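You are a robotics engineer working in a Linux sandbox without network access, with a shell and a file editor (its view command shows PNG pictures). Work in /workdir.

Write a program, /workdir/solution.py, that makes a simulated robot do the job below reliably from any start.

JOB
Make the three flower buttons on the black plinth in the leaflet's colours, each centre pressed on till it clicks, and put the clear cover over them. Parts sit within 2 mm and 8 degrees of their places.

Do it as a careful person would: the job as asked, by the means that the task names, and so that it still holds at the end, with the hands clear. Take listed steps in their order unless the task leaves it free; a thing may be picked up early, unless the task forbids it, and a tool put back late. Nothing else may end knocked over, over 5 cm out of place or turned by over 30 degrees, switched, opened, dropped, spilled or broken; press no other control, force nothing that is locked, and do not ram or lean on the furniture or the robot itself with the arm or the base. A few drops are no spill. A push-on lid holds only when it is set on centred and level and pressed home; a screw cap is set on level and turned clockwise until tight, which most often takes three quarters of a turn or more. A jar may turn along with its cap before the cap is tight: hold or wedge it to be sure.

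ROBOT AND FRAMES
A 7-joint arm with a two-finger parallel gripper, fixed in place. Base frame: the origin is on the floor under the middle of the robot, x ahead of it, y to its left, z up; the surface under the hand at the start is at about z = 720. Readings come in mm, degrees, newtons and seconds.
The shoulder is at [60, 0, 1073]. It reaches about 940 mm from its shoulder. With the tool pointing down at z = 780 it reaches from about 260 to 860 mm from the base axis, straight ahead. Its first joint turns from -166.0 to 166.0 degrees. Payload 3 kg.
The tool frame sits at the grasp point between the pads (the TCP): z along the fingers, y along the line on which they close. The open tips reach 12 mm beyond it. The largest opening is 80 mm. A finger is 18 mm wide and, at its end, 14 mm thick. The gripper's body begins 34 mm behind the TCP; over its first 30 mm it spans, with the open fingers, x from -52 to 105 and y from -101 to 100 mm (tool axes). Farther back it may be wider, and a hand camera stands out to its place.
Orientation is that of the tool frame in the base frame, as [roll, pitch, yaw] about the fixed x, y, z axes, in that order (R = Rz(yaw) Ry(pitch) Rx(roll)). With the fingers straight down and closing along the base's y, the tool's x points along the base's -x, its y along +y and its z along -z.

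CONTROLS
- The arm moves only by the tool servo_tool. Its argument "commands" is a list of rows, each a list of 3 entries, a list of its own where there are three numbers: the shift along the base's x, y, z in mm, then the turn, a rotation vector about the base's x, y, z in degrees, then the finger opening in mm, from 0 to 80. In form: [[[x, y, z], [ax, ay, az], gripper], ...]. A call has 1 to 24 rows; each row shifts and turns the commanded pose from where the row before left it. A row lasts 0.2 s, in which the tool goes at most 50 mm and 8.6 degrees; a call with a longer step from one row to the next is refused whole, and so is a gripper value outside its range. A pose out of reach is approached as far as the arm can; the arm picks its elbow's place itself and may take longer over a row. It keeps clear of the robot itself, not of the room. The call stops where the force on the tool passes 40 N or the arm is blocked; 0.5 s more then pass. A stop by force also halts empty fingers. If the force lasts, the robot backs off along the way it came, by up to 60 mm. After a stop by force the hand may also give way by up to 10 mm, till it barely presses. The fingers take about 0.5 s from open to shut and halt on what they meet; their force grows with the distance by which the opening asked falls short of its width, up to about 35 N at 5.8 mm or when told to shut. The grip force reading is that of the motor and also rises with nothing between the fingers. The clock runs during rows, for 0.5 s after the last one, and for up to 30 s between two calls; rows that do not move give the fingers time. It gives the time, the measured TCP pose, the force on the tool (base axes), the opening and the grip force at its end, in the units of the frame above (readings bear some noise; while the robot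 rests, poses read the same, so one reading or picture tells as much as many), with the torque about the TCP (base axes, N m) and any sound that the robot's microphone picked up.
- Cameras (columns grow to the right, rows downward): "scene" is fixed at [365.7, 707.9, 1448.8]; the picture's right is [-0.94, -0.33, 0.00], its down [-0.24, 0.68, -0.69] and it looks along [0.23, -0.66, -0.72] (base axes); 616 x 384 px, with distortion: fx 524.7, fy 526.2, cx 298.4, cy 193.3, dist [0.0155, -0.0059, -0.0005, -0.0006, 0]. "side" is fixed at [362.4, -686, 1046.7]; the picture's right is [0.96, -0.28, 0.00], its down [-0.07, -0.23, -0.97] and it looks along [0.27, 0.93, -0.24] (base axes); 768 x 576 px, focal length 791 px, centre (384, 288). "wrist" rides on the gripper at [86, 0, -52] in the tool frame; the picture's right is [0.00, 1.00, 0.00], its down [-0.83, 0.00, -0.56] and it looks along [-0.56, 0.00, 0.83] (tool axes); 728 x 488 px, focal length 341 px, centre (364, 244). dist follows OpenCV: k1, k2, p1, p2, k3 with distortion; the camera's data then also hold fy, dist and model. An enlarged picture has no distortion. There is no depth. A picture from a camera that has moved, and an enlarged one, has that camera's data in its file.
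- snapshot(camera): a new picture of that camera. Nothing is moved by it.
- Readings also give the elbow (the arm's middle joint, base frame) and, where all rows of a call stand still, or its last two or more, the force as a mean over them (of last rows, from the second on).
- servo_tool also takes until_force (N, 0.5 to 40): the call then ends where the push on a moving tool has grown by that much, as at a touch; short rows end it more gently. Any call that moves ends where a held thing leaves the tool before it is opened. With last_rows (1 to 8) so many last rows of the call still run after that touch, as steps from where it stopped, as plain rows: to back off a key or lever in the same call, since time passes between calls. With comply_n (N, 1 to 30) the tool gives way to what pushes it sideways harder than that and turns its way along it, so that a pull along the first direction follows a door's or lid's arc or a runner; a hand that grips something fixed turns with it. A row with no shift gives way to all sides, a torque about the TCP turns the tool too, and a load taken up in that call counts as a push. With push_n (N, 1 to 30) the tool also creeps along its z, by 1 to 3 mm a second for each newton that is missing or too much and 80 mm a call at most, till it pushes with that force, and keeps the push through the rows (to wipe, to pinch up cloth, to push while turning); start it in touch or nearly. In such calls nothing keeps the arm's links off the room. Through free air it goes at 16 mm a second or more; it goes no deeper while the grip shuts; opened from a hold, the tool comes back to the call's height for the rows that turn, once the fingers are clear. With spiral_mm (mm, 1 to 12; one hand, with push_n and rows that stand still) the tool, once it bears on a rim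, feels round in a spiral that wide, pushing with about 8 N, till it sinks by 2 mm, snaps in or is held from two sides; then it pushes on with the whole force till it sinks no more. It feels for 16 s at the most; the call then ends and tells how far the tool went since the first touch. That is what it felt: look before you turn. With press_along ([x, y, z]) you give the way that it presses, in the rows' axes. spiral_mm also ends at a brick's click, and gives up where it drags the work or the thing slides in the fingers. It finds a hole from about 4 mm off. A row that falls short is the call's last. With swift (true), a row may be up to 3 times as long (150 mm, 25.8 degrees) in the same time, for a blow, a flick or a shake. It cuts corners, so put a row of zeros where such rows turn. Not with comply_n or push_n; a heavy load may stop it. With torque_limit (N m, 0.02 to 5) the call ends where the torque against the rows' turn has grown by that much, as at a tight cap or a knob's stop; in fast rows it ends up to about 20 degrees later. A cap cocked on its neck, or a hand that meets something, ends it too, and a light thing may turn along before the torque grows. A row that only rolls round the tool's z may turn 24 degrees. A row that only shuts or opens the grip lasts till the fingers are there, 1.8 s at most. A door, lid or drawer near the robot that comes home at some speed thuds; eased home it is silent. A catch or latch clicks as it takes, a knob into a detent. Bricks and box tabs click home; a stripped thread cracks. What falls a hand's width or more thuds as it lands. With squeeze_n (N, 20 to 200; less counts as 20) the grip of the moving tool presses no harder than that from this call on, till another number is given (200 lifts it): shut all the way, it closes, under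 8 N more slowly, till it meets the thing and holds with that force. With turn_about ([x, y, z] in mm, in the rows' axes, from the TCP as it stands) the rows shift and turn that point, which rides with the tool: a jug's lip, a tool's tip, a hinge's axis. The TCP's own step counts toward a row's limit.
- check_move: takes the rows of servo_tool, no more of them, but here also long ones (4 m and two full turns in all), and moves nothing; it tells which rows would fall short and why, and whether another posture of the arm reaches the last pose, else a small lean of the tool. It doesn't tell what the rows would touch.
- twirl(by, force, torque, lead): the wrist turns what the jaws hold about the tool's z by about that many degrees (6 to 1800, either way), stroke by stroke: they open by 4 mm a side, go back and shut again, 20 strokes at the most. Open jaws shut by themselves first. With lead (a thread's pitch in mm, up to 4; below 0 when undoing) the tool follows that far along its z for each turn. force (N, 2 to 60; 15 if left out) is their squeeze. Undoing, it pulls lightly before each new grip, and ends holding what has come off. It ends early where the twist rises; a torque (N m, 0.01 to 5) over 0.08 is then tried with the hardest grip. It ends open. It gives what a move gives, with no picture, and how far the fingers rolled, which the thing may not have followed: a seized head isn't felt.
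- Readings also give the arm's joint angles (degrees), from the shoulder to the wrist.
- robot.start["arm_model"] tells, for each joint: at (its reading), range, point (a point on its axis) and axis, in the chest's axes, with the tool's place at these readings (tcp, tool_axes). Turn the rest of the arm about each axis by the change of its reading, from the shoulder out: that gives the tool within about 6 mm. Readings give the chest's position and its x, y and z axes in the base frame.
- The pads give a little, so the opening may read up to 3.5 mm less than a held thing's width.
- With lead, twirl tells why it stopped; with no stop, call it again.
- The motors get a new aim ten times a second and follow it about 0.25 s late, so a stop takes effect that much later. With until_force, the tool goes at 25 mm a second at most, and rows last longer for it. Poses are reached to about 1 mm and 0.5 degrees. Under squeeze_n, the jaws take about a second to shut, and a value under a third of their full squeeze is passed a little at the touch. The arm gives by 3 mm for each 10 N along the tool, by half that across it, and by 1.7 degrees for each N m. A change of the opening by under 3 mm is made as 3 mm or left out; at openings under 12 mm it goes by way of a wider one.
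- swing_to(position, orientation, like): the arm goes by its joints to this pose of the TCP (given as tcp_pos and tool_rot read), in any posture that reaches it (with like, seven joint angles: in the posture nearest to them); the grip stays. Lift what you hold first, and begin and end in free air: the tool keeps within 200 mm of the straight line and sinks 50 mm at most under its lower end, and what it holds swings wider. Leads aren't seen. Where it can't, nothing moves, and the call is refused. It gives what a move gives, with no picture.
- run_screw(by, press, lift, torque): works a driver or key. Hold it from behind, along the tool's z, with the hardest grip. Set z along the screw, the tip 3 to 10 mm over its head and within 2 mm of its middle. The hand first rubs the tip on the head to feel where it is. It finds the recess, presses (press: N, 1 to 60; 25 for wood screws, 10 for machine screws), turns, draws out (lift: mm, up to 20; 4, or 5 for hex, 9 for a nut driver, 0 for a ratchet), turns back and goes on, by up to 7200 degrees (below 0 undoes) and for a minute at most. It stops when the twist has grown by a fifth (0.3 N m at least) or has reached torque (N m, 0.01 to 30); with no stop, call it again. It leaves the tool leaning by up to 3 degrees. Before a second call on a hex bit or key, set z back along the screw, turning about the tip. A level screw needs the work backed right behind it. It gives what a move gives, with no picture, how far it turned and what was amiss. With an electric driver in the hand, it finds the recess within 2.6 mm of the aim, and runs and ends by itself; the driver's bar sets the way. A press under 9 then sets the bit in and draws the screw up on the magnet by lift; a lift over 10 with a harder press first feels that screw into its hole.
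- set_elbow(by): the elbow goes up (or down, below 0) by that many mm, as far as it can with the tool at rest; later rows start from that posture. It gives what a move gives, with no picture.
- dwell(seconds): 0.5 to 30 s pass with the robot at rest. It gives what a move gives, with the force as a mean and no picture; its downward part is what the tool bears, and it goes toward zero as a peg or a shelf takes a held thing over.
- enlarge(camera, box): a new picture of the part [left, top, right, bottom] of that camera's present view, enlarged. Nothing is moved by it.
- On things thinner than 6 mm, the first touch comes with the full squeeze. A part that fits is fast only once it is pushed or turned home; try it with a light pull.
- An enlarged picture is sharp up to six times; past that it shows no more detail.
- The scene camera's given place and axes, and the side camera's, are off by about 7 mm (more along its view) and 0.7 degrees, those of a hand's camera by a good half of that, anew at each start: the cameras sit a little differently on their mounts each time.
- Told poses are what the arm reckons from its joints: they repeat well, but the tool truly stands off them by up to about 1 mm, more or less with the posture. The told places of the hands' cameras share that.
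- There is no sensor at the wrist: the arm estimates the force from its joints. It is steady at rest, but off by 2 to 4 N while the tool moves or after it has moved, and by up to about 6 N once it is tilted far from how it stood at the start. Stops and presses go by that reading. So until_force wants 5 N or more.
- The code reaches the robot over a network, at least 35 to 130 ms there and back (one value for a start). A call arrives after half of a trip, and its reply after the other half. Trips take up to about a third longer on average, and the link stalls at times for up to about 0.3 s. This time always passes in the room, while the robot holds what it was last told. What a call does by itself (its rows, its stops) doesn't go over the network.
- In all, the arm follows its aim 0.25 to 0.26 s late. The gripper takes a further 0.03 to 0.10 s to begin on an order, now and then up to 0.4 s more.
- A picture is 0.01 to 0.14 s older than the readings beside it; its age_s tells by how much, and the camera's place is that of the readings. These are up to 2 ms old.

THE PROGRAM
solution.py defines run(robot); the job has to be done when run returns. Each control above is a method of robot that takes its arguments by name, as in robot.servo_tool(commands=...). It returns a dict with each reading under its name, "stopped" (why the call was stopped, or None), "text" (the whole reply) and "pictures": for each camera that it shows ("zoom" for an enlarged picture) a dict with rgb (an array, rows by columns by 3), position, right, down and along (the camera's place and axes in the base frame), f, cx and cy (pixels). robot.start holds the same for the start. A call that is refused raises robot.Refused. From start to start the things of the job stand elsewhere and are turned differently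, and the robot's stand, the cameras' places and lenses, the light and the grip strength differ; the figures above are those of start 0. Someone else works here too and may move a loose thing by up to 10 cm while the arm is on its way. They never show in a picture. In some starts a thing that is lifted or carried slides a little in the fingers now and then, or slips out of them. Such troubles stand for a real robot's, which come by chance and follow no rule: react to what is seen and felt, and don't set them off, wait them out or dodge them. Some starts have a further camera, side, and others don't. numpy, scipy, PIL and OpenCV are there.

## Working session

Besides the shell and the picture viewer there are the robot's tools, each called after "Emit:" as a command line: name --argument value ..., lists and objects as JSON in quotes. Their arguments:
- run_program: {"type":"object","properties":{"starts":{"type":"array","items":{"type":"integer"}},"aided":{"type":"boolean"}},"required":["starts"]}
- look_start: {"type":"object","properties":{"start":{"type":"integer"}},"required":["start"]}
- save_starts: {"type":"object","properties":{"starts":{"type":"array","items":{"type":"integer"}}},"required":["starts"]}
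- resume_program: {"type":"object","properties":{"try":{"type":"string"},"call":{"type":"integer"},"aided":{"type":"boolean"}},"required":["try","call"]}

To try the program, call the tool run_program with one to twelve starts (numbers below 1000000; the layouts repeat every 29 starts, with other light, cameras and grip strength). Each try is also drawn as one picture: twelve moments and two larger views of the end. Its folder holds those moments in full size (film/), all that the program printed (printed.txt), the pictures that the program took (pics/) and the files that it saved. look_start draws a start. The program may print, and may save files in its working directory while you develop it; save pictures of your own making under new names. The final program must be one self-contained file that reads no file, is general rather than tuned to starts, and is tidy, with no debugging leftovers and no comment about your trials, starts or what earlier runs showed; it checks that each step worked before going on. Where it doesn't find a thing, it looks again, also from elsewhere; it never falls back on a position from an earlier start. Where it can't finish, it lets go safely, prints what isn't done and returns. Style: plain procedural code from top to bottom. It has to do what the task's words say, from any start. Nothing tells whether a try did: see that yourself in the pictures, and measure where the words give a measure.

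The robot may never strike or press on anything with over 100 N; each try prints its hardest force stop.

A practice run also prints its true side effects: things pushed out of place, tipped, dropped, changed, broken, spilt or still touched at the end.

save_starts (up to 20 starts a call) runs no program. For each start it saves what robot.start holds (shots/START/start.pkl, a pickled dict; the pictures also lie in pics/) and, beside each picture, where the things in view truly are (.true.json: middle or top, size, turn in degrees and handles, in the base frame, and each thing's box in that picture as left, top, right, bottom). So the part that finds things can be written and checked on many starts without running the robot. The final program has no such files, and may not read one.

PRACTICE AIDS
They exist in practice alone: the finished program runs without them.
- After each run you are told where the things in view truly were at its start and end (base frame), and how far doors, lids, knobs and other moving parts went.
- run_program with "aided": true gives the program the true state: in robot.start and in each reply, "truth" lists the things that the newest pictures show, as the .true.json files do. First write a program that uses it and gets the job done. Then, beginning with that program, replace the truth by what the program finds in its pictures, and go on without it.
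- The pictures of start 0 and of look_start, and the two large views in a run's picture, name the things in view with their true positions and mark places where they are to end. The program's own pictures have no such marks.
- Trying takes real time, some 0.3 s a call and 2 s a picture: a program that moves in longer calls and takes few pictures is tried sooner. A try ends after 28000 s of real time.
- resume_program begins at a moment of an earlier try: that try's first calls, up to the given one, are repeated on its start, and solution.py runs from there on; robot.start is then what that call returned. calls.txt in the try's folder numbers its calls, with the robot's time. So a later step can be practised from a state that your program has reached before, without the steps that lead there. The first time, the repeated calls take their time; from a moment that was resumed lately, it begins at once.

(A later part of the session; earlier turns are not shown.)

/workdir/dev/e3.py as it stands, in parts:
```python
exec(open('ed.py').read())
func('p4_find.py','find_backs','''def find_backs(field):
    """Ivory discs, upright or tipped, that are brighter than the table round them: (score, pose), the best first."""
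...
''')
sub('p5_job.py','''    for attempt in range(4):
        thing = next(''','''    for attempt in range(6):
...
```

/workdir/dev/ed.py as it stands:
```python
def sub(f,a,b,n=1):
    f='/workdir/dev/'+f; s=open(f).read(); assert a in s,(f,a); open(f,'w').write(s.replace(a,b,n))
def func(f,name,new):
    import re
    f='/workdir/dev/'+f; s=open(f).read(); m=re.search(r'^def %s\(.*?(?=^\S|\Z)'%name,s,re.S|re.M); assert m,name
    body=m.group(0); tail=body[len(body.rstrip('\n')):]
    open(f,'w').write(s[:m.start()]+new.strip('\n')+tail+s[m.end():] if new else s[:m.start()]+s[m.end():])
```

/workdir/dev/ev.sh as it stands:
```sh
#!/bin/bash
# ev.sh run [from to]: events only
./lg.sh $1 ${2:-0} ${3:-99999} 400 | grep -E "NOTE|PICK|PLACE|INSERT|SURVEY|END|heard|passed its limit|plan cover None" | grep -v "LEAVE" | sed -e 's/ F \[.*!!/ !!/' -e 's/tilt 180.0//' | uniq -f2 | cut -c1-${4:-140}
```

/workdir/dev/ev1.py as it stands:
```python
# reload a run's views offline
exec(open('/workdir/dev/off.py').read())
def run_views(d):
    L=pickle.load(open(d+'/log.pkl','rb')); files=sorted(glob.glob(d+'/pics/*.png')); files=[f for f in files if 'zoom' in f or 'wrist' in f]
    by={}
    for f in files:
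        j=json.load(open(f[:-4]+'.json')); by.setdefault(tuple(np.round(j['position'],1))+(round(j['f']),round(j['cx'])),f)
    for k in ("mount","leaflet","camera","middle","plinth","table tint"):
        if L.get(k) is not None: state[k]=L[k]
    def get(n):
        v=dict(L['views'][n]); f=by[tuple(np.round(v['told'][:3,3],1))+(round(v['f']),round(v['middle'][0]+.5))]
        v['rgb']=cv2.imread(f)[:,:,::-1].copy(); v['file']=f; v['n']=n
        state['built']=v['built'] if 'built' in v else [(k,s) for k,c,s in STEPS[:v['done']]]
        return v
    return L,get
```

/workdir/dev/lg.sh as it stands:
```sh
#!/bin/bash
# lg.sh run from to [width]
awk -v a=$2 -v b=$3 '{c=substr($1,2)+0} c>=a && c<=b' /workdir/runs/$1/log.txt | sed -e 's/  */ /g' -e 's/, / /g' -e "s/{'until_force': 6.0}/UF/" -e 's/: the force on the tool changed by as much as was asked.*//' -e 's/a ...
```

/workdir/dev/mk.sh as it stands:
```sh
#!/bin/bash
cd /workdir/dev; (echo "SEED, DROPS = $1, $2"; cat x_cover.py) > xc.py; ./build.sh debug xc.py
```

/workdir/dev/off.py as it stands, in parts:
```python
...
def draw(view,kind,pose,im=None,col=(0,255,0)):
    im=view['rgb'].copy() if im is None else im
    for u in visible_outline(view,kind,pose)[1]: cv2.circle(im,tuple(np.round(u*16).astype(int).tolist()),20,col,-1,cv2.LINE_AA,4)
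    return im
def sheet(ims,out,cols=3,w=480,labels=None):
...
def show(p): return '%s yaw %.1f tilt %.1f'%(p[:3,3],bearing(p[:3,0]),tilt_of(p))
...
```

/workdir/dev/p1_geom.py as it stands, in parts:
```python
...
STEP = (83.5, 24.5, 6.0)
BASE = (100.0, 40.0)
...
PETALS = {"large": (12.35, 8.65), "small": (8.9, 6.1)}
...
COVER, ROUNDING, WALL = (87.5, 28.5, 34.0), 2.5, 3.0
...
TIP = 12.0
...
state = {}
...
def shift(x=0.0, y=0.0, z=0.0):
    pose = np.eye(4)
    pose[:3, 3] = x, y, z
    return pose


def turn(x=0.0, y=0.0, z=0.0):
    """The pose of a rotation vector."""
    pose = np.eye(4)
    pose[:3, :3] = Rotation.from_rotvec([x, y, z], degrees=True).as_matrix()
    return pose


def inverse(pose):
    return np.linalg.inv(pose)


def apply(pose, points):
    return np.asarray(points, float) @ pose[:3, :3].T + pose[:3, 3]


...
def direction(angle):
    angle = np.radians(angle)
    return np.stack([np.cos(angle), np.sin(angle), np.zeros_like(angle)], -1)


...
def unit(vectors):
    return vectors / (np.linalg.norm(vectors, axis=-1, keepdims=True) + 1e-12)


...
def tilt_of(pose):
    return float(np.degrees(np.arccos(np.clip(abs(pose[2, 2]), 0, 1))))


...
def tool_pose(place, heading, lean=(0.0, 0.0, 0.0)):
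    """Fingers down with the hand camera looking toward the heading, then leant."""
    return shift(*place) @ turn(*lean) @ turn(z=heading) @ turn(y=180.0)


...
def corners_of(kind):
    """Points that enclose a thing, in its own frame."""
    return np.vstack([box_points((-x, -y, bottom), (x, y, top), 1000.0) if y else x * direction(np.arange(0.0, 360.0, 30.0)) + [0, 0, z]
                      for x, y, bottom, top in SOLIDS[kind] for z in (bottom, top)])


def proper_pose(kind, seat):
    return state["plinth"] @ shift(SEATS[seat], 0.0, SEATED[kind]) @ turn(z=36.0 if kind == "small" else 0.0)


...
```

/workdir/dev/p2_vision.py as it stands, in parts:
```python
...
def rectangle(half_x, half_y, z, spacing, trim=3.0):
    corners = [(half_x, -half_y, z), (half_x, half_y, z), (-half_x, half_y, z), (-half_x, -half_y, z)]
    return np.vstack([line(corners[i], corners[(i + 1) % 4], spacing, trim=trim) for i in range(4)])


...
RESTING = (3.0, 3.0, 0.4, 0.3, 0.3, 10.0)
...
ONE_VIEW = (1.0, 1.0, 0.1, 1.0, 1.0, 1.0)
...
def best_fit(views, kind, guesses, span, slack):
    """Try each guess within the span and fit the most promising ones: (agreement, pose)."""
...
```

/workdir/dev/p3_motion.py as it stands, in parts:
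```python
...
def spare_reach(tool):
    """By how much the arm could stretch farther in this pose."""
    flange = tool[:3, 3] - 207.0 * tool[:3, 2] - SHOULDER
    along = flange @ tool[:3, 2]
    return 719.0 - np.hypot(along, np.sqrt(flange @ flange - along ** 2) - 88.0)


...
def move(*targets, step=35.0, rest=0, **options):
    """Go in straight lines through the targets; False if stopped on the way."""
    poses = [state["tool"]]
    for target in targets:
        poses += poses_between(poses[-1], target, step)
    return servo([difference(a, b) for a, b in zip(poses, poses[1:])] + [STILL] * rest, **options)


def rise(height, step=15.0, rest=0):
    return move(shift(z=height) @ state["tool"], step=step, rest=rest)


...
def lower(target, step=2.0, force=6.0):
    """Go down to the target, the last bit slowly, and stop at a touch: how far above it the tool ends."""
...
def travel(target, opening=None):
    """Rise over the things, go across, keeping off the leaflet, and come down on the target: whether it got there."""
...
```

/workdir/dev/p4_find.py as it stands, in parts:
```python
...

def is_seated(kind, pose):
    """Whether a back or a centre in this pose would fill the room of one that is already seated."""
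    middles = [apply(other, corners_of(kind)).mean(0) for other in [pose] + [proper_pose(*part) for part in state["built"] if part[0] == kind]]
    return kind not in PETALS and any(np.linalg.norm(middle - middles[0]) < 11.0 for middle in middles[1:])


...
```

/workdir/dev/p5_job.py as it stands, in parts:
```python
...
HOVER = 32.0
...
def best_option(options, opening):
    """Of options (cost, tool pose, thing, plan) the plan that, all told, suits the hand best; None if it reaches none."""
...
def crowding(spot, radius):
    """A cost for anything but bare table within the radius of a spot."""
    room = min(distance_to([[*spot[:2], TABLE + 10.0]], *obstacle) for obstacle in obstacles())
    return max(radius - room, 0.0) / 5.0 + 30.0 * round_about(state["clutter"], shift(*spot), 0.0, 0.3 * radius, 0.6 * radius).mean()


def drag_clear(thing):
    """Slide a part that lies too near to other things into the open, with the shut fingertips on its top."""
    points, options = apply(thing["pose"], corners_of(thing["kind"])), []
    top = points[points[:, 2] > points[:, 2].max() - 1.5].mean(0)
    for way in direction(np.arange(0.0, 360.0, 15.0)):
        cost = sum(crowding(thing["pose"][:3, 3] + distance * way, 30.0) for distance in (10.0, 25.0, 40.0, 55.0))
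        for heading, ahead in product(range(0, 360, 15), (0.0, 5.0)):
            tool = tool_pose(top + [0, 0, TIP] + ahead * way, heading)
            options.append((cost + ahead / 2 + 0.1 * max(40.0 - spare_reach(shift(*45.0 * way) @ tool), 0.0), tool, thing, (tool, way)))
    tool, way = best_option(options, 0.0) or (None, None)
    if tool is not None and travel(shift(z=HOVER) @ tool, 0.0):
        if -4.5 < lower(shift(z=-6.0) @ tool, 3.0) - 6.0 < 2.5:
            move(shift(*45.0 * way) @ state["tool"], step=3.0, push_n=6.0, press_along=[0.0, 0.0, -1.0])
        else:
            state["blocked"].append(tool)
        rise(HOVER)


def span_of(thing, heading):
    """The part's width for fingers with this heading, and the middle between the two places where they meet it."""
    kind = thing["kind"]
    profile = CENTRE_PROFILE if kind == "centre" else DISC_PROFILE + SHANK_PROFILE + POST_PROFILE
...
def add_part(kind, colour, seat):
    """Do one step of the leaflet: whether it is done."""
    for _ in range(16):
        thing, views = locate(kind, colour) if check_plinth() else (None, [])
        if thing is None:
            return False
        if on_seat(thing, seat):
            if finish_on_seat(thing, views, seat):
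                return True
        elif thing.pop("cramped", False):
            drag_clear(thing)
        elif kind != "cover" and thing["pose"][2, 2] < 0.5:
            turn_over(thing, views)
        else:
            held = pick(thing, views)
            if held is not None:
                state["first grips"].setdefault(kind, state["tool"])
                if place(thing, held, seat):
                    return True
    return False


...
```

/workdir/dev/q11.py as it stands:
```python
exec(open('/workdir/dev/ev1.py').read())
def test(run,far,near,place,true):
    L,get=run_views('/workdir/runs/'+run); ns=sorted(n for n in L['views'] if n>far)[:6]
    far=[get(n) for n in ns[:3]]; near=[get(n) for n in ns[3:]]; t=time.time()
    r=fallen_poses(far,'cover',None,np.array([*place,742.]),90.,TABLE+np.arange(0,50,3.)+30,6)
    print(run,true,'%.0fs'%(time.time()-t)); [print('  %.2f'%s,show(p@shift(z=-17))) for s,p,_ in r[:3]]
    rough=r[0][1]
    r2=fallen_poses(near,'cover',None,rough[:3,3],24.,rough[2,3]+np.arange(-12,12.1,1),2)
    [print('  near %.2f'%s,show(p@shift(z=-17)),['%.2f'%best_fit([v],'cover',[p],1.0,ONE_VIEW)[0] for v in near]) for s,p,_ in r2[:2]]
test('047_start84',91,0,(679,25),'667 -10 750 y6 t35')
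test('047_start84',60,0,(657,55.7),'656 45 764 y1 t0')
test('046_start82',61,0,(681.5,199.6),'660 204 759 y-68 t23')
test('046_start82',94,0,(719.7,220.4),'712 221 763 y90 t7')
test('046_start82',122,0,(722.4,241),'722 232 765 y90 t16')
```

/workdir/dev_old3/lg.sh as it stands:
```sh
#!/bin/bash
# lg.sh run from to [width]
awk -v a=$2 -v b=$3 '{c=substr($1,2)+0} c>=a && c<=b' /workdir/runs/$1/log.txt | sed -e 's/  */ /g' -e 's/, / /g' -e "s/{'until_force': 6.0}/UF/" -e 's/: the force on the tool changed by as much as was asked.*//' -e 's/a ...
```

```bash
cd /workdir/dev && cat > e1.py <<'E'
exec(open('/workdir/dev/ed.py').read())
F='p4_find.py'
func(F,'is_seated','''
def no_room(kind, pose):
    """Whether the cover in this pose would cut into the plinth, or a back or a centre would fill the room of one that is seated."""
    if kind == "cover":
        rim = apply(inverse(state["plinth"]) @ pose, rectangle(*COVER[:2], -COVER[2], 5.0)[:, :3])
        return np.any(np.all(abs(rim[:, :2]) < np.array(BASE) - 5.0, axis=1) & (rim[:, 2] < -STEP[2] - 6.0))
    middles = [apply(other, corners_of(kind)).mean(0) for other in [pose] + [proper_pose(*part) for part in state["built"] if part[0] == kind]]
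    return kind not in PETALS and any(np.linalg.norm(middle - middles[0]) < 11.0 for middle in middles[1:])
''')
sub(F,'is_seated(','no_room(',9)
F='p5_job.py'
func(F,'drag_clear','''
def drag_clear(thing):
    """Slide a part that lies too near to other things into the open, or a leaning cover downhill, with the shut fingertips on its top."""
    points, options = apply(thing["pose"], corners_of(thing["kind"])), []
    ways, length, band = direction(np.arange(0.0, 360.0, 15.0)), 45.0, 1.5
    if thing["kind"] == "cover":
        ways, length, band = [unit(thing["pose"][:3, 2] * [1, 1, 0])], 22.0, 12.0
    top = points[points[:, 2] > points[:, 2].max() - band].mean(0)
    for way in ways:
        cost = sum(crowding(thing["pose"][:3, 3] + distance * way, 30.0) for distance in (10.0, 25.0, 40.0, 55.0))
        for heading, ahead in product(range(0, 360, 15), (0.0, 5.0)):
            tool = tool_pose(top + [0, 0, TIP] + ahead * way, heading)
            options.append((cost + ahead / 2 + 0.1 * max(40.0 - spare_reach(shift(*length * way) @ tool), 0.0), tool, thing, (tool, way)))
    tool, way = best_option(options, 0.0) or (None, None)
    if tool is not None and travel(shift(z=HOVER) @ tool, 0.0):
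        if -4.5 < lower(shift(z=-6.0) @ tool, 3.0) - 6.0 < 1.0 + band:
            move(shift(*length * way) @ state["tool"], step=3.0, push_n=6.0, press_along=[0.0, 0.0, -1.0])
        else:
            state["blocked"].append(tool)
        rise(HOVER)
''')
sub(F,'''        elif thing.pop("cramped", False):''','''        elif thing.pop("cramped", False) or kind == "cover" and tilt_of(thing["pose"]) > 27.0:''')
E
python3 e1.py; sed -n '/^def corners_of/,/^$/p' p*.py; python3 q11.py | tail -12
```

```text
def corners_of(kind):
    """Points that enclose a thing, in its own frame."""
    return np.vstack([box_points((-x, -y, bottom), (x, y, top), 1000.0) if y else x * direction(np.arange(0.0, 360.0, 30.0)) + [0, 0, z]
                      for x, y, bottom, top in SOLIDS[kind] for z in (bottom, top)])

046_start82 712 221 763 y90 t7 13s
  0.36 [713.84 225.72 765.88] yaw 89.8 tilt 6.3
  0.34 [715.72 231.01 760.59] yaw 89.2 tilt 0.0
  0.32 [631.03 251.97 737.11] yaw 87.6 tilt 0.6
  near 0.85 [712.21 221.43 763.84] yaw 90.0 tilt 7.2 ['0.83', '0.86', '0.88']
  near 0.84 [712.17 221.4  763.49] yaw 90.0 tilt 6.6 ['0.83', '0.86', '0.91']
046_start82 722 232 765 y90 t16 13s
  0.31 [722.   221.32 761.83] yaw 92.8 tilt 0.0
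  0.27 [723.47 201.8  764.04] yaw 93.3 tilt 0.1
  0.25 [632.29 228.51 740.25] yaw 89.9 tilt 16.1
  near 0.78 [721.9  232.03 765.63] yaw 89.6 tilt 16.0 ['0.76', '0.83', '0.88']
  near 0.77 [721.83 232.02 765.44] yaw 89.6 tilt 16.1 ['0.76', '0.83', '0.88']
```

```bash
cd /workdir/dev && cat > e1.py <<'E'
exec(open('/workdir/dev/ed.py').read())
F='p5_job.py'
sub(F,'''    ways, length, band = direction(np.arange(0.0, 360.0, 15.0)), 45.0, 1.5
    if thing["kind"] == "cover":
        ways, length, band = [unit(thing["pose"][:3, 2] * [1, 1, 0])], 22.0, 12.0
''','''    ways, length, band, doubt = direction(np.arange(0.0, 360.0, 15.0)), 45.0, 1.5, 2.5
    if thing["kind"] == "cover":
        ways, length, band, doubt = [unit(thing["pose"][:3, 2] * [1, 1, 0])], 22.0, 20.0, 6.0
''')
sub(F,'- 6.0 < 1.0 + band:','- 6.0 < doubt:')
E
python3 e1.py; ./mk.sh 2 5
```

```text
1981 ../solution.py
```

Emit:
resume_program --try "045_start84" --call 332 --aided true

```text
start 84: the program ran to its end; ended at 1443 s after 379 calls; force stops 0; side effects: none; picture: runs/048_start84/film.png
truly, at the start (base frame, mm): sample plinth middle [664.0, 45.0, 733.0], turned 6.0 degrees; button back middle [791.0, 144.0, 730.0], turned -88.0 degrees; large orange petal ring middle [696.0, 367.0, 742.0], turned -103.0 degrees; small white petal ring middle [755.0, 283.0, 742.0], turned -72.0 degrees; button back middle [746.0, -90.0, 730.0], turned 50.0 degrees; large pink petal ring middle [770.0, 351.0, 742.0], turned -86.0 degrees; small yellow petal ring middle [609.0, 316.0, 742.0], turned -55.0 degrees; button back middle [918.0, -27.0, 730.0], turned -1.0 degrees; large green petal ring middle [624.0, 384.0, 742.0], turned -69.0 degrees; small red petal ring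 middle [682.0, 300.0, 742.0], turned -38.0 degrees; clear cover middle [862.0, 178.0, 737.0], turned -97.0 degrees; button centre middle [853.0, 6.0, 725.0], turned 129.0 degrees; button centre middle [623.0, -74.0, 725.0], turned -28.0 degrees; button centre middle [739.0, 182.0, 725.0], turned 49.0 degrees; peg board middle [689.0, 335.0, 733.0], turned -103.0 degrees
truly, at the end (base frame, mm): sample plinth middle [664.0, 45.0, 733.0], turned 6.0 degrees; large orange petal ring middle [609.0, 38.0, 751.0], turned -138.0 degrees; small white petal ring middle [609.0, 38.0, 754.0], turned -98.0 degrees; large pink petal ring middle [665.0, 44.0, 751.0], turned -64.0 degrees; small yellow petal ring middle [664.0, 44.0, 754.0], turned -100.0 degrees; large green petal ring middle [719.0, 50.0, 751.0], turned -83.0 degrees; small red petal ring middle [720.0, 51.0, 754.0], turned -47.0 degrees; clear cover middle [674.0, -33.0, 748.0], turned -173.0 degrees; button centre middle [719.0, 51.0, 761.0], turned 74.0 degrees; button centre middle [664.0, 45.0, 761.0], turned -17.0 degrees; button centre middle [610.0, 39.0, 761.0], turned 47.0 degrees; green sieve middle [680.0, -207.0, 734.0], turned -81.0 degrees; parts rail middle [768.0, -64.0, 729.0], turned 7.0 degrees; sieve lid middle [800.0, -207.0, 737.0], turned -90.0 degrees; orange sieve middle [680.0, -327.0, 734.0], turned -96.0 degrees
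Not done: the cover
```

```bash
cd /workdir/dev && ./ev.sh 048_start84 0 600 125 | grep -v "PLACE.*False\|LOST" | head -50
```

```text
[18 463s] SURVEY plinth [664.25 45.36 748.44] yaw 6.0 tilt 0.0 False [('c' 862 178)]
[37 503s] plan cover None
[43 515s] PICK cover None None
[50 525s] PICK cover None [-12.12 0. 1.84] yaw 180.0 
[68 575s] NOTE SEARCH+ cover [803.01 158.95 763.88] yaw 74.8 tilt 7.2 TRUE [([800.0 159.0 748.0] -105.0 8)]
[75 608s] PICK cover None [-12.27 0. 1.81] yaw 180.0 
[80 615s] NOTE HOOK [-5. 12. 0.] -10
[98 658s] NOTE SEARCH+ cover [655.56 44.13 779.21] yaw 2.9 tilt 0.0 TRUE [([655.0 44.0 764.0] -177.0 0)]
[105 698s] PICK cover None [-12.21 0. 2.55] yaw 180.0 
[110 704s] NOTE HOOK [ 12. -22. 0.] -20
[142 840s] NOTE SEARCH- cover [679.15 25.19 799.28] yaw 0.0 tilt 0.0 TRUE [([671.0 -9.0 751.0] -174.0 36)]
[156 879s] SURVEY plinth [664.56 45.05 747.42] yaw 6.4 tilt 0.0 True [('c' 685 -3)]
[158 892s] NOTE INSP-cover
[178 959s] NOTE SEARCH+ cover [671.81 -19.69 760.6 ] yaw 6.0 tilt 35.1 TRUE [([671.0 -9.0 751.0] -174.0 36)]
[182 985s] NOTE DRAG cover [671.81 -19.69 760.6 ] yaw 6.0 tilt 35.1 TRUE [([673.0 -28.0 737.0] -173.0 0)]
[195 1023s] NOTE SEARCH+ cover [673.83 -27.83 754.14] yaw 7.6 tilt 2.2 TRUE [([673.0 -28.0 737.0] -173.0 0)]
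[200 1051s] PICK cover None [-11.79 -0. 2.61] yaw -180.0 
[205 1057s] NOTE HOOK [4. 2. 0.] -9
[223 1100s] NOTE SEARCH+ cover [668.39 45.57 779.43] yaw 0.9 tilt 0.3 TRUE [([669.0 45.0 764.0] -179.0 0)]
[228 1138s] PICK cover None [-12.09 0. 1.31] yaw 180.0 
[233 1143s] NOTE HOOK [ 7. -4. 0.] 5
[251 1186s] NOTE SEARCH+ cover [668.93 46.02 779.68] yaw 11.0 tilt 0.2 TRUE [([669.0 46.0 764.0] -169.0 0)]
[257 1227s] PICK cover None [-11.57 0. 1.36] yaw 180.0 
[262 1232s] NOTE HOOK [ 14. -12. 0.] -21
[294 1352s] NOTE SEARCH- cover [681.18 34.8 799.36] yaw 0.0 tilt 0.0 TRUE [([674.0 -33.0 748.0] -173.0 90)]
[306 1389s] SURVEY plinth [664.95 45.09 747.43] yaw 6.1 tilt 0.0 True [('c' 656 -27)]
[310 1404s] PICK cover None None
[349 1443s] END done 12 cpu 491
```

```bash
cd /workdir/dev && ./lg.sh 048_start84 307 349 120 | grep -v " g80 " | cut -c1-120 | head -14; ./lg.sh 048_start84 112 142 80 | grep looks_right; ./lg.sh 048_start84 50 56 150 | grep -v plan
```

```text
[308 1402s] looks_right cover 0.50 [652.35 -28.79 753.96] yaw 7.9 tilt 0.8 | tool [ 53.61 -1.71 129.84] yaw 169.5 tilt 1
[308 1402s] plan cover [652.32 -28.7 753.96] yaw 7.8 tilt 0.0 [0. 0. 0.] gap 0.5 reach 213.6 clutter 0.0
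[309 1404s] s7 g70 [640.1 -30.2 787.5] [-180.0 -0.1 -172.4] F [-0.5 -1.6 3.5] o 69.9 J [20 35 -22 118 25 31 -28] !! stop
[310 1404s] grasp cover 0.23 [652.77 -27.47 753.87] yaw 8.0 tilt 0.0 | tool [-12.87 1.19 33.74] yaw 179.6 tilt 179.9 pic
[310 1404s] PICK cover None None
[311 1405s] s1 g70 [640.0 -30.4 794.2] [-180.0 -0.1 -172.5] F [-0.3 -1.9 1.8] o 69.9 J [21 34 -23 119 25 31 -27] !! stop
[313 1407s] looks_right cover 0.50 [651.84 -28.75 753.94] yaw 7.6 tilt 0.0 | tool [ 51.03 -0.26 130.16] yaw 170.3 tilt 1
[313 1407s] plan cover [651.82 -28.76 753.94] yaw 7.6 tilt 0.0 [0. 0. 0.] gap 0.5 reach 214.1 clutter 0.0
[314 1409s] s7 g70 [640.5 -29.8 788.0] [-180.0 0.0 -172.8] F [-0.5 -0.7 3.6] o 69.9 J [20 35 -22 118 25 31 -27] !! stops
[315 1409s] grasp cover 0.20 [652.22 -27.57 754. ] yaw 7.7 tilt 0.1 | tool [-11.58 0.59 33.79] yaw 179.5 tilt 179.8 pic 
[315 1409s] PICK cover None None
[316 1410s] s1 g70 [640.7 -30.1 793.5] [-180.0 0.0 -172.9] F [0.2 0.4 1.8] o 69.9 J [21 35 -22 118 25 31 -27] !! stops s
[318 1412s] looks_right cover 0.53 [651.28 -28.67 754.09] yaw 7.6 tilt 0.4 | tool [ 50.62 0.14 129.4 ] yaw 170.4 tilt 17
[318 1412s] plan cover [651.34 -28.32 754.08] yaw 8.0 tilt 0.1 [0. 0. 0.] gap 0.7 reach 214.5 clutter 0.0
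[128 749s] looks_right cover 0.23 [692.83 -11.4 780.93] yaw 6.2 tilt 4.6 | tool 
[128 749s] looks_right cover 0.52 [694.67 -11.43 780.94] yaw 6.2 tilt 3.8 | tool
[128 749s] looks_right cover 0.57 [694.13 -13.3 780.93] yaw 6.6 tilt 6.2 | tool 
[135 794s] looks_right cover 0.25 [660.25 42.9 768.18] yaw 6.3 tilt 2.0 | tool [
[135 794s] looks_right cover 0.39 [661.41 45.06 768.17] yaw 6.2 tilt 2.1 | tool 
[135 794s] looks_right cover 0.30 [659.89 44.45 768.16] yaw 6.2 tilt 2.5 | tool 
[142 840s] looks_right cover 0.15 [767.08 -24.13 759.05] yaw 2.8 tilt 42.0 | too
[142 840s] looks_right cover 0.36 [766.49 -23.68 759.04] yaw 2.9 tilt 43.7 | too
[142 840s] looks_right cover 0.37 [767.56 -24.81 759.05] yaw 2.8 tilt 41.8 | too
[50 525s] s3 g0 [833.2 169.3 756.9] [179.9 -0.3 -97.6] F [-1.5 -2.4 4.6] o 56.7 J [5 77 18 42 -20 63 -64] !! stops so far: 1 the hardest at 40 N
[50 525s] PICK cover None [-12.12 0. 1.84] yaw 180.0 tilt 180.0
[51 526s] s3 g0 [832.8 169.8 769.2] [179.9 -0.3 -97.6] F [-0.1 -1.5 0.9] o 56.7 J [4 75 18 44 -20 63 -64] !! stops so far: 1 the hardest at 40 N
[52 528s] s3 g0 [833.4 169.1 818.1] [179.9 -0.3 -97.6] F [-0.2 -1.9 0.2] o 56.7 J [4 68 18 48 -19 65 -64] !! stops so far: 1 the hardest at 40 N
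[53 529s] s14 g0 [769.6 127.1 818.3] [-179.6 0.2 -124.1] F [-1.0 0.3 1.8] o 0.0 J [-3 50 17 83 -17 49 -37] !! stops so far: 1 the hardest at 40 N !! s
[53 529s] NOTE LOST [('cover' None 1)] [776.54 137.12 799.5 ]
[54 530s] s3 g64 [769.3 126.7 818.5] [-179.6 0.1 -124.1] F [-2.4 -0.8 2.3] o 64.3 J [-3 50 17 83 -17 49 -37] !! stops so far: 1 the hardest at 40 N
[55 532s] s4 g64 [769.7 126.5 850.4] [-179.6 0.2 -124.1] F [0.0 -0.5 0.3] o 64.3 J [-3 47 17 84 -16 51 -37] !! stops so far: 1 the hardest at 40 N
[55 532s] NOTE LEAVE cover [776.54 137.12 799.5 ] yaw 0.0 tilt 0.0 TRUE [([800.0 159.0 748.0] -105.0 8)]
[55 532s] PLACE cover None 1 False
[56 536s] s18 g80 [760.5 157.1 998.4] [179.8 0.1 129.9] F [0.5 -2.5 2.3] o 79.9 J [12 34 0 80 0 65 63] !! stops so far: 1 the hardest at 40 N
```

```bash
cd /workdir/dev && grep -c "LOST \[('cover'" ../runs/03[3-8]_*/log.txt ../runs/04[45]_*/log.txt | grep -v ":0"; ls -d ../runs/03[3-8]_* ../runs/04[45]_* | wc -l; cat > q13.py <<'E'
exec(open('/workdir/dev/ev1.py').read())
L,get=run_views('/workdir/runs/048_start84'); ns=sorted(n for n in L['views'] if n>265)[:12]; print(ns)
ims=[]
for k in (0,3,6):
  vs=[get(n) for n in ns[k:k+3]]
  for sg in (90,-90):
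    T=shift(674,-33,748.5)@turn(z=7)@turn(x=sg)@shift(z=17)
    s,p=best_fit(vs,'cover',[T],3.0,RESTING); print(k,sg,'%.2f'%s,show(p@shift(z=-17)),['%.2f'%best_fit([v],'cover',[p],1.0,ONE_VIEW)[0] for v in vs])
    if k==3: ims+=[draw(v,'cover',p) for v in vs]
sheet(ims,'t.png',3,460)
E
python3 q13.py
```

```text
../runs/034_start55/log.txt:1
../runs/035_start44/log.txt:1
../runs/035_start56/log.txt:1
../runs/037_start58/log.txt:1
../runs/038_start73/log.txt:1
../runs/045_start83/log.txt:1
57
[269, 271, 273, 276, 278, 280, 283, 285, 287, 290, 292, 294]
0 90 0.86 [675.79 -33.94 747.8 ] yaw 7.3 tilt 90.0 ['0.76', '0.90', '0.95']
0 -90 0.84 [675.05 -33.68 747.31] yaw 7.4 tilt 89.5 ['0.65', '0.96', '0.93']
3 90 0.78 [674.89 -33.6  746.89] yaw 7.3 tilt 89.9 ['0.72', '0.89', '0.86']
3 -90 0.71 [675.11 -33.28 747.57] yaw 7.3 tilt 89.8 ['0.63', '0.92', '0.88']
6 90 0.78 [675.07 -33.54 746.95] yaw 7.3 tilt 89.6 ['0.72', '0.88', '0.91']
6 -90 0.74 [675.07 -33.31 747.33] yaw 7.3 tilt 89.9 ['0.63', '0.91', '0.93']
```

View /workdir/dev/t.png

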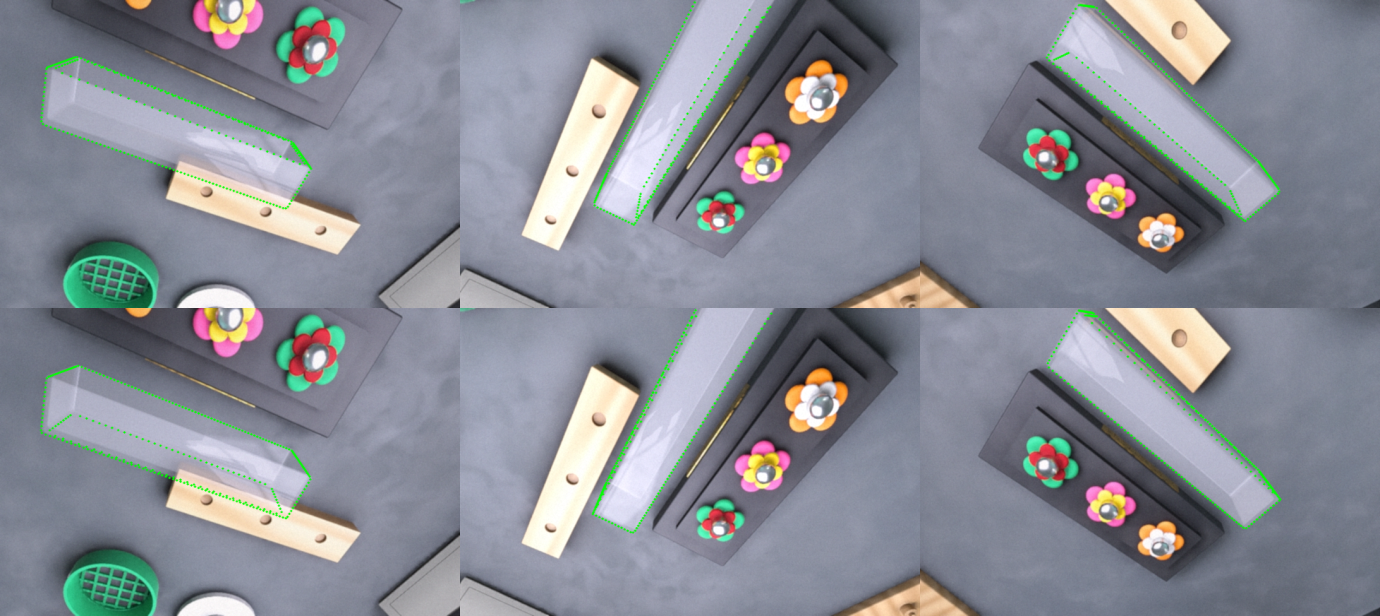

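```bash
cd /workdir/dev && wc -l p*.py debug.py && cat build.sh && cat ed.py && grep -n "^def " p4_find.py p5_job.py | cut -c1-150
```

```text
   167 p1_geom.py
   437 p2_vision.py
   238 p3_motion.py
   386 p4_find.py
   627 p5_job.py
    99 debug.py
  1954 total
#!/bin/bash
cd /workdir/dev
case $1 in
 aided) cat p1_*.py p2_*.py p3_*.py aided.py p5_*.py debug.py > ../solution.py;;
 debug) cat p[1-5]_*.py debug.py > ../solution.py;;
 final) cat p[1-5]_*.py > ../solution.py;;
esac
[ -n "$2" ] && cat $2 >> ../solution.py
python3 -m py_compile ../solution.py && wc -l ../solution.py
def sub(f,a,b,n=1):
    f='/workdir/dev/'+f; s=open(f).read(); assert a in s,(f,a); open(f,'w').write(s.replace(a,b,n))
def func(f,name,new):
    import re
    f='/workdir/dev/'+f; s=open(f).read(); m=re.search(r'^def %s\(.*?(?=^\S|\Z)'%name,s,re.S|re.M); assert m,name
    body=m.group(0); tail=body[len(body.rstrip('\n')):]
    open(f,'w').write(s[:m.start()]+new.strip('\n')+tail+s[m.end():] if new else s[:m.start()]+s[m.end():])
p4_find.py:9:def finger_mask(view):
p4_find.py:18:def top_view(views, z, kind=None):
p4_find.py:34:def on_map(image, points):
p4_find.py:38:def matched(spectrum, spots, ways):
p4_find.py:47:def outline_scores(field, edges, yaws):
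p4_find.py:58:def peaks(scores, yaws, z, spacing, count):
p4_find.py:68:def colours_at(views, points):
p4_find.py:77:def leaflet_plane(points):
p4_find.py:90:def find_leaflet(views, matches):
p4_find.py:117:def brightness(colours):
p4_find.py:121:def tint(colours):
p4_find.py:126:def band_mean(image, inner, outer):
p4_find.py:132:def band_spread(image, inner, outer):
p4_find.py:136:def round_about(image, pose, *radii):
p4_find.py:141:def colourfulness(pose, *radii):
p4_find.py:145:def roundness(field, radius):
p4_find.py:150:def find_backs(field):
p4_find.py:164:def find_centres(field, backs):
p4_find.py:182:def colour_of(views, kind, pose, inset=3.0):
p4_find.py:201:def find_rings(views, field, kind):
p4_find.py:207:def label_side(views, pose):
p4_find.py:217:def find_plinths(views, field):
p4_find.py:223:def find_covers(field):
p4_find.py:229:def ways_to_lie(kind, tilts):
p4_find.py:236:def scan(views, kind, place, span, heights, tilts):
p4_find.py:266:def no_room(kind, pose):
p4_find.py:275:def rocked(views, pose):
p4_find.py:286:def fallen_poses(views, kind, colour, place, span, heights, count):
p4_find.py:312:def sweep_poses():
p4_find.py:317:def sweep():
p4_find.py:329:def calibrate():
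p4_find.py:346:def map_table(views):
p4_find.py:356:def misses_at(kind, pose):
p4_find.py:361:def likeliest(kind, found):
p4_find.py:368:def survey(views=None):
p5_job.py:8:def guesses_for(kind, pose):
p5_job.py:18:def looks_right(views, thing, pose):
p5_job.py:25:def inspect(thing):
p5_job.py:40:def views_round(place, size, height, ahead):
p5_job.py:49:def face_down(views, thing, pose):
p5_job.py:58:def search(thing):
p5_job.py:75:def locate(kind, colour):
p5_job.py:97:def stand_plinth(pose):
p5_job.py:103:def check_plinth():
p5_job.py:124:def turned_from(goal, pose):
p5_job.py:129:def seated_fit(views, kind, goal):
p5_job.py:135:def see_plinth():
p5_job.py:159:def lowest_tip(tool, width):
p5_job.py:163:def pitched(heading, pitch, place=(0.0, 0.0, 0.0)):
p5_job.py:168:def grasp_pose(thing, heading, pitch, aside):
p5_job.py:182:def clutter_cost(tool, opening, thing):
p5_job.py:193:def best_option(options, opening):
p5_job.py:210:def plan_grasp(thing):
p5_job.py:221:def draw_nearer(thing):
p5_job.py:240:def let_go():
p5_job.py:245:def grasp(thing, views, aim, width):
p5_job.py:278:def pick(thing, views, floor=-np.inf):
p5_job.py:291:def leave(thing, pose):
p5_job.py:299:def set_down(thing, held, pose):
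p5_job.py:313:def crowding(spot, radius):
p5_job.py:319:def drag_clear(thing):
p5_job.py:340:def span_of(thing, heading):
p5_job.py:349:def rim_grasp_pose(thing, heading, pitch):
p5_job.py:357:def turn_over(thing, views):
p5_job.py:395:def plan_seat(kind, held, seat):
p5_job.py:405:def see_held(kind, held):
p5_job.py:418:def see_seat(kind, seat):
p5_job.py:430:def press_home(seat):
p5_job.py:438:def insert(kind, goal, held, feeling):
p5_job.py:455:def sits_right(kind, colour, seat):
p5_job.py:469:def place(thing, grasped, seat):
p5_job.py:497:def on_seat(thing, seat):
p5_job.py:504:def press_on(thing, seat):
p5_job.py:518:def turn_ring(thing, views, by):
p5_job.py:528:def finish_on_seat(thing, views, seat):
p5_job.py:546:def begin(robot):
p5_job.py:563:def add_part(kind, colour, seat):
p5_job.py:585:def uncover():
p5_job.py:598:def flower_right(seat):
p5_job.py:610:def run(robot):
```

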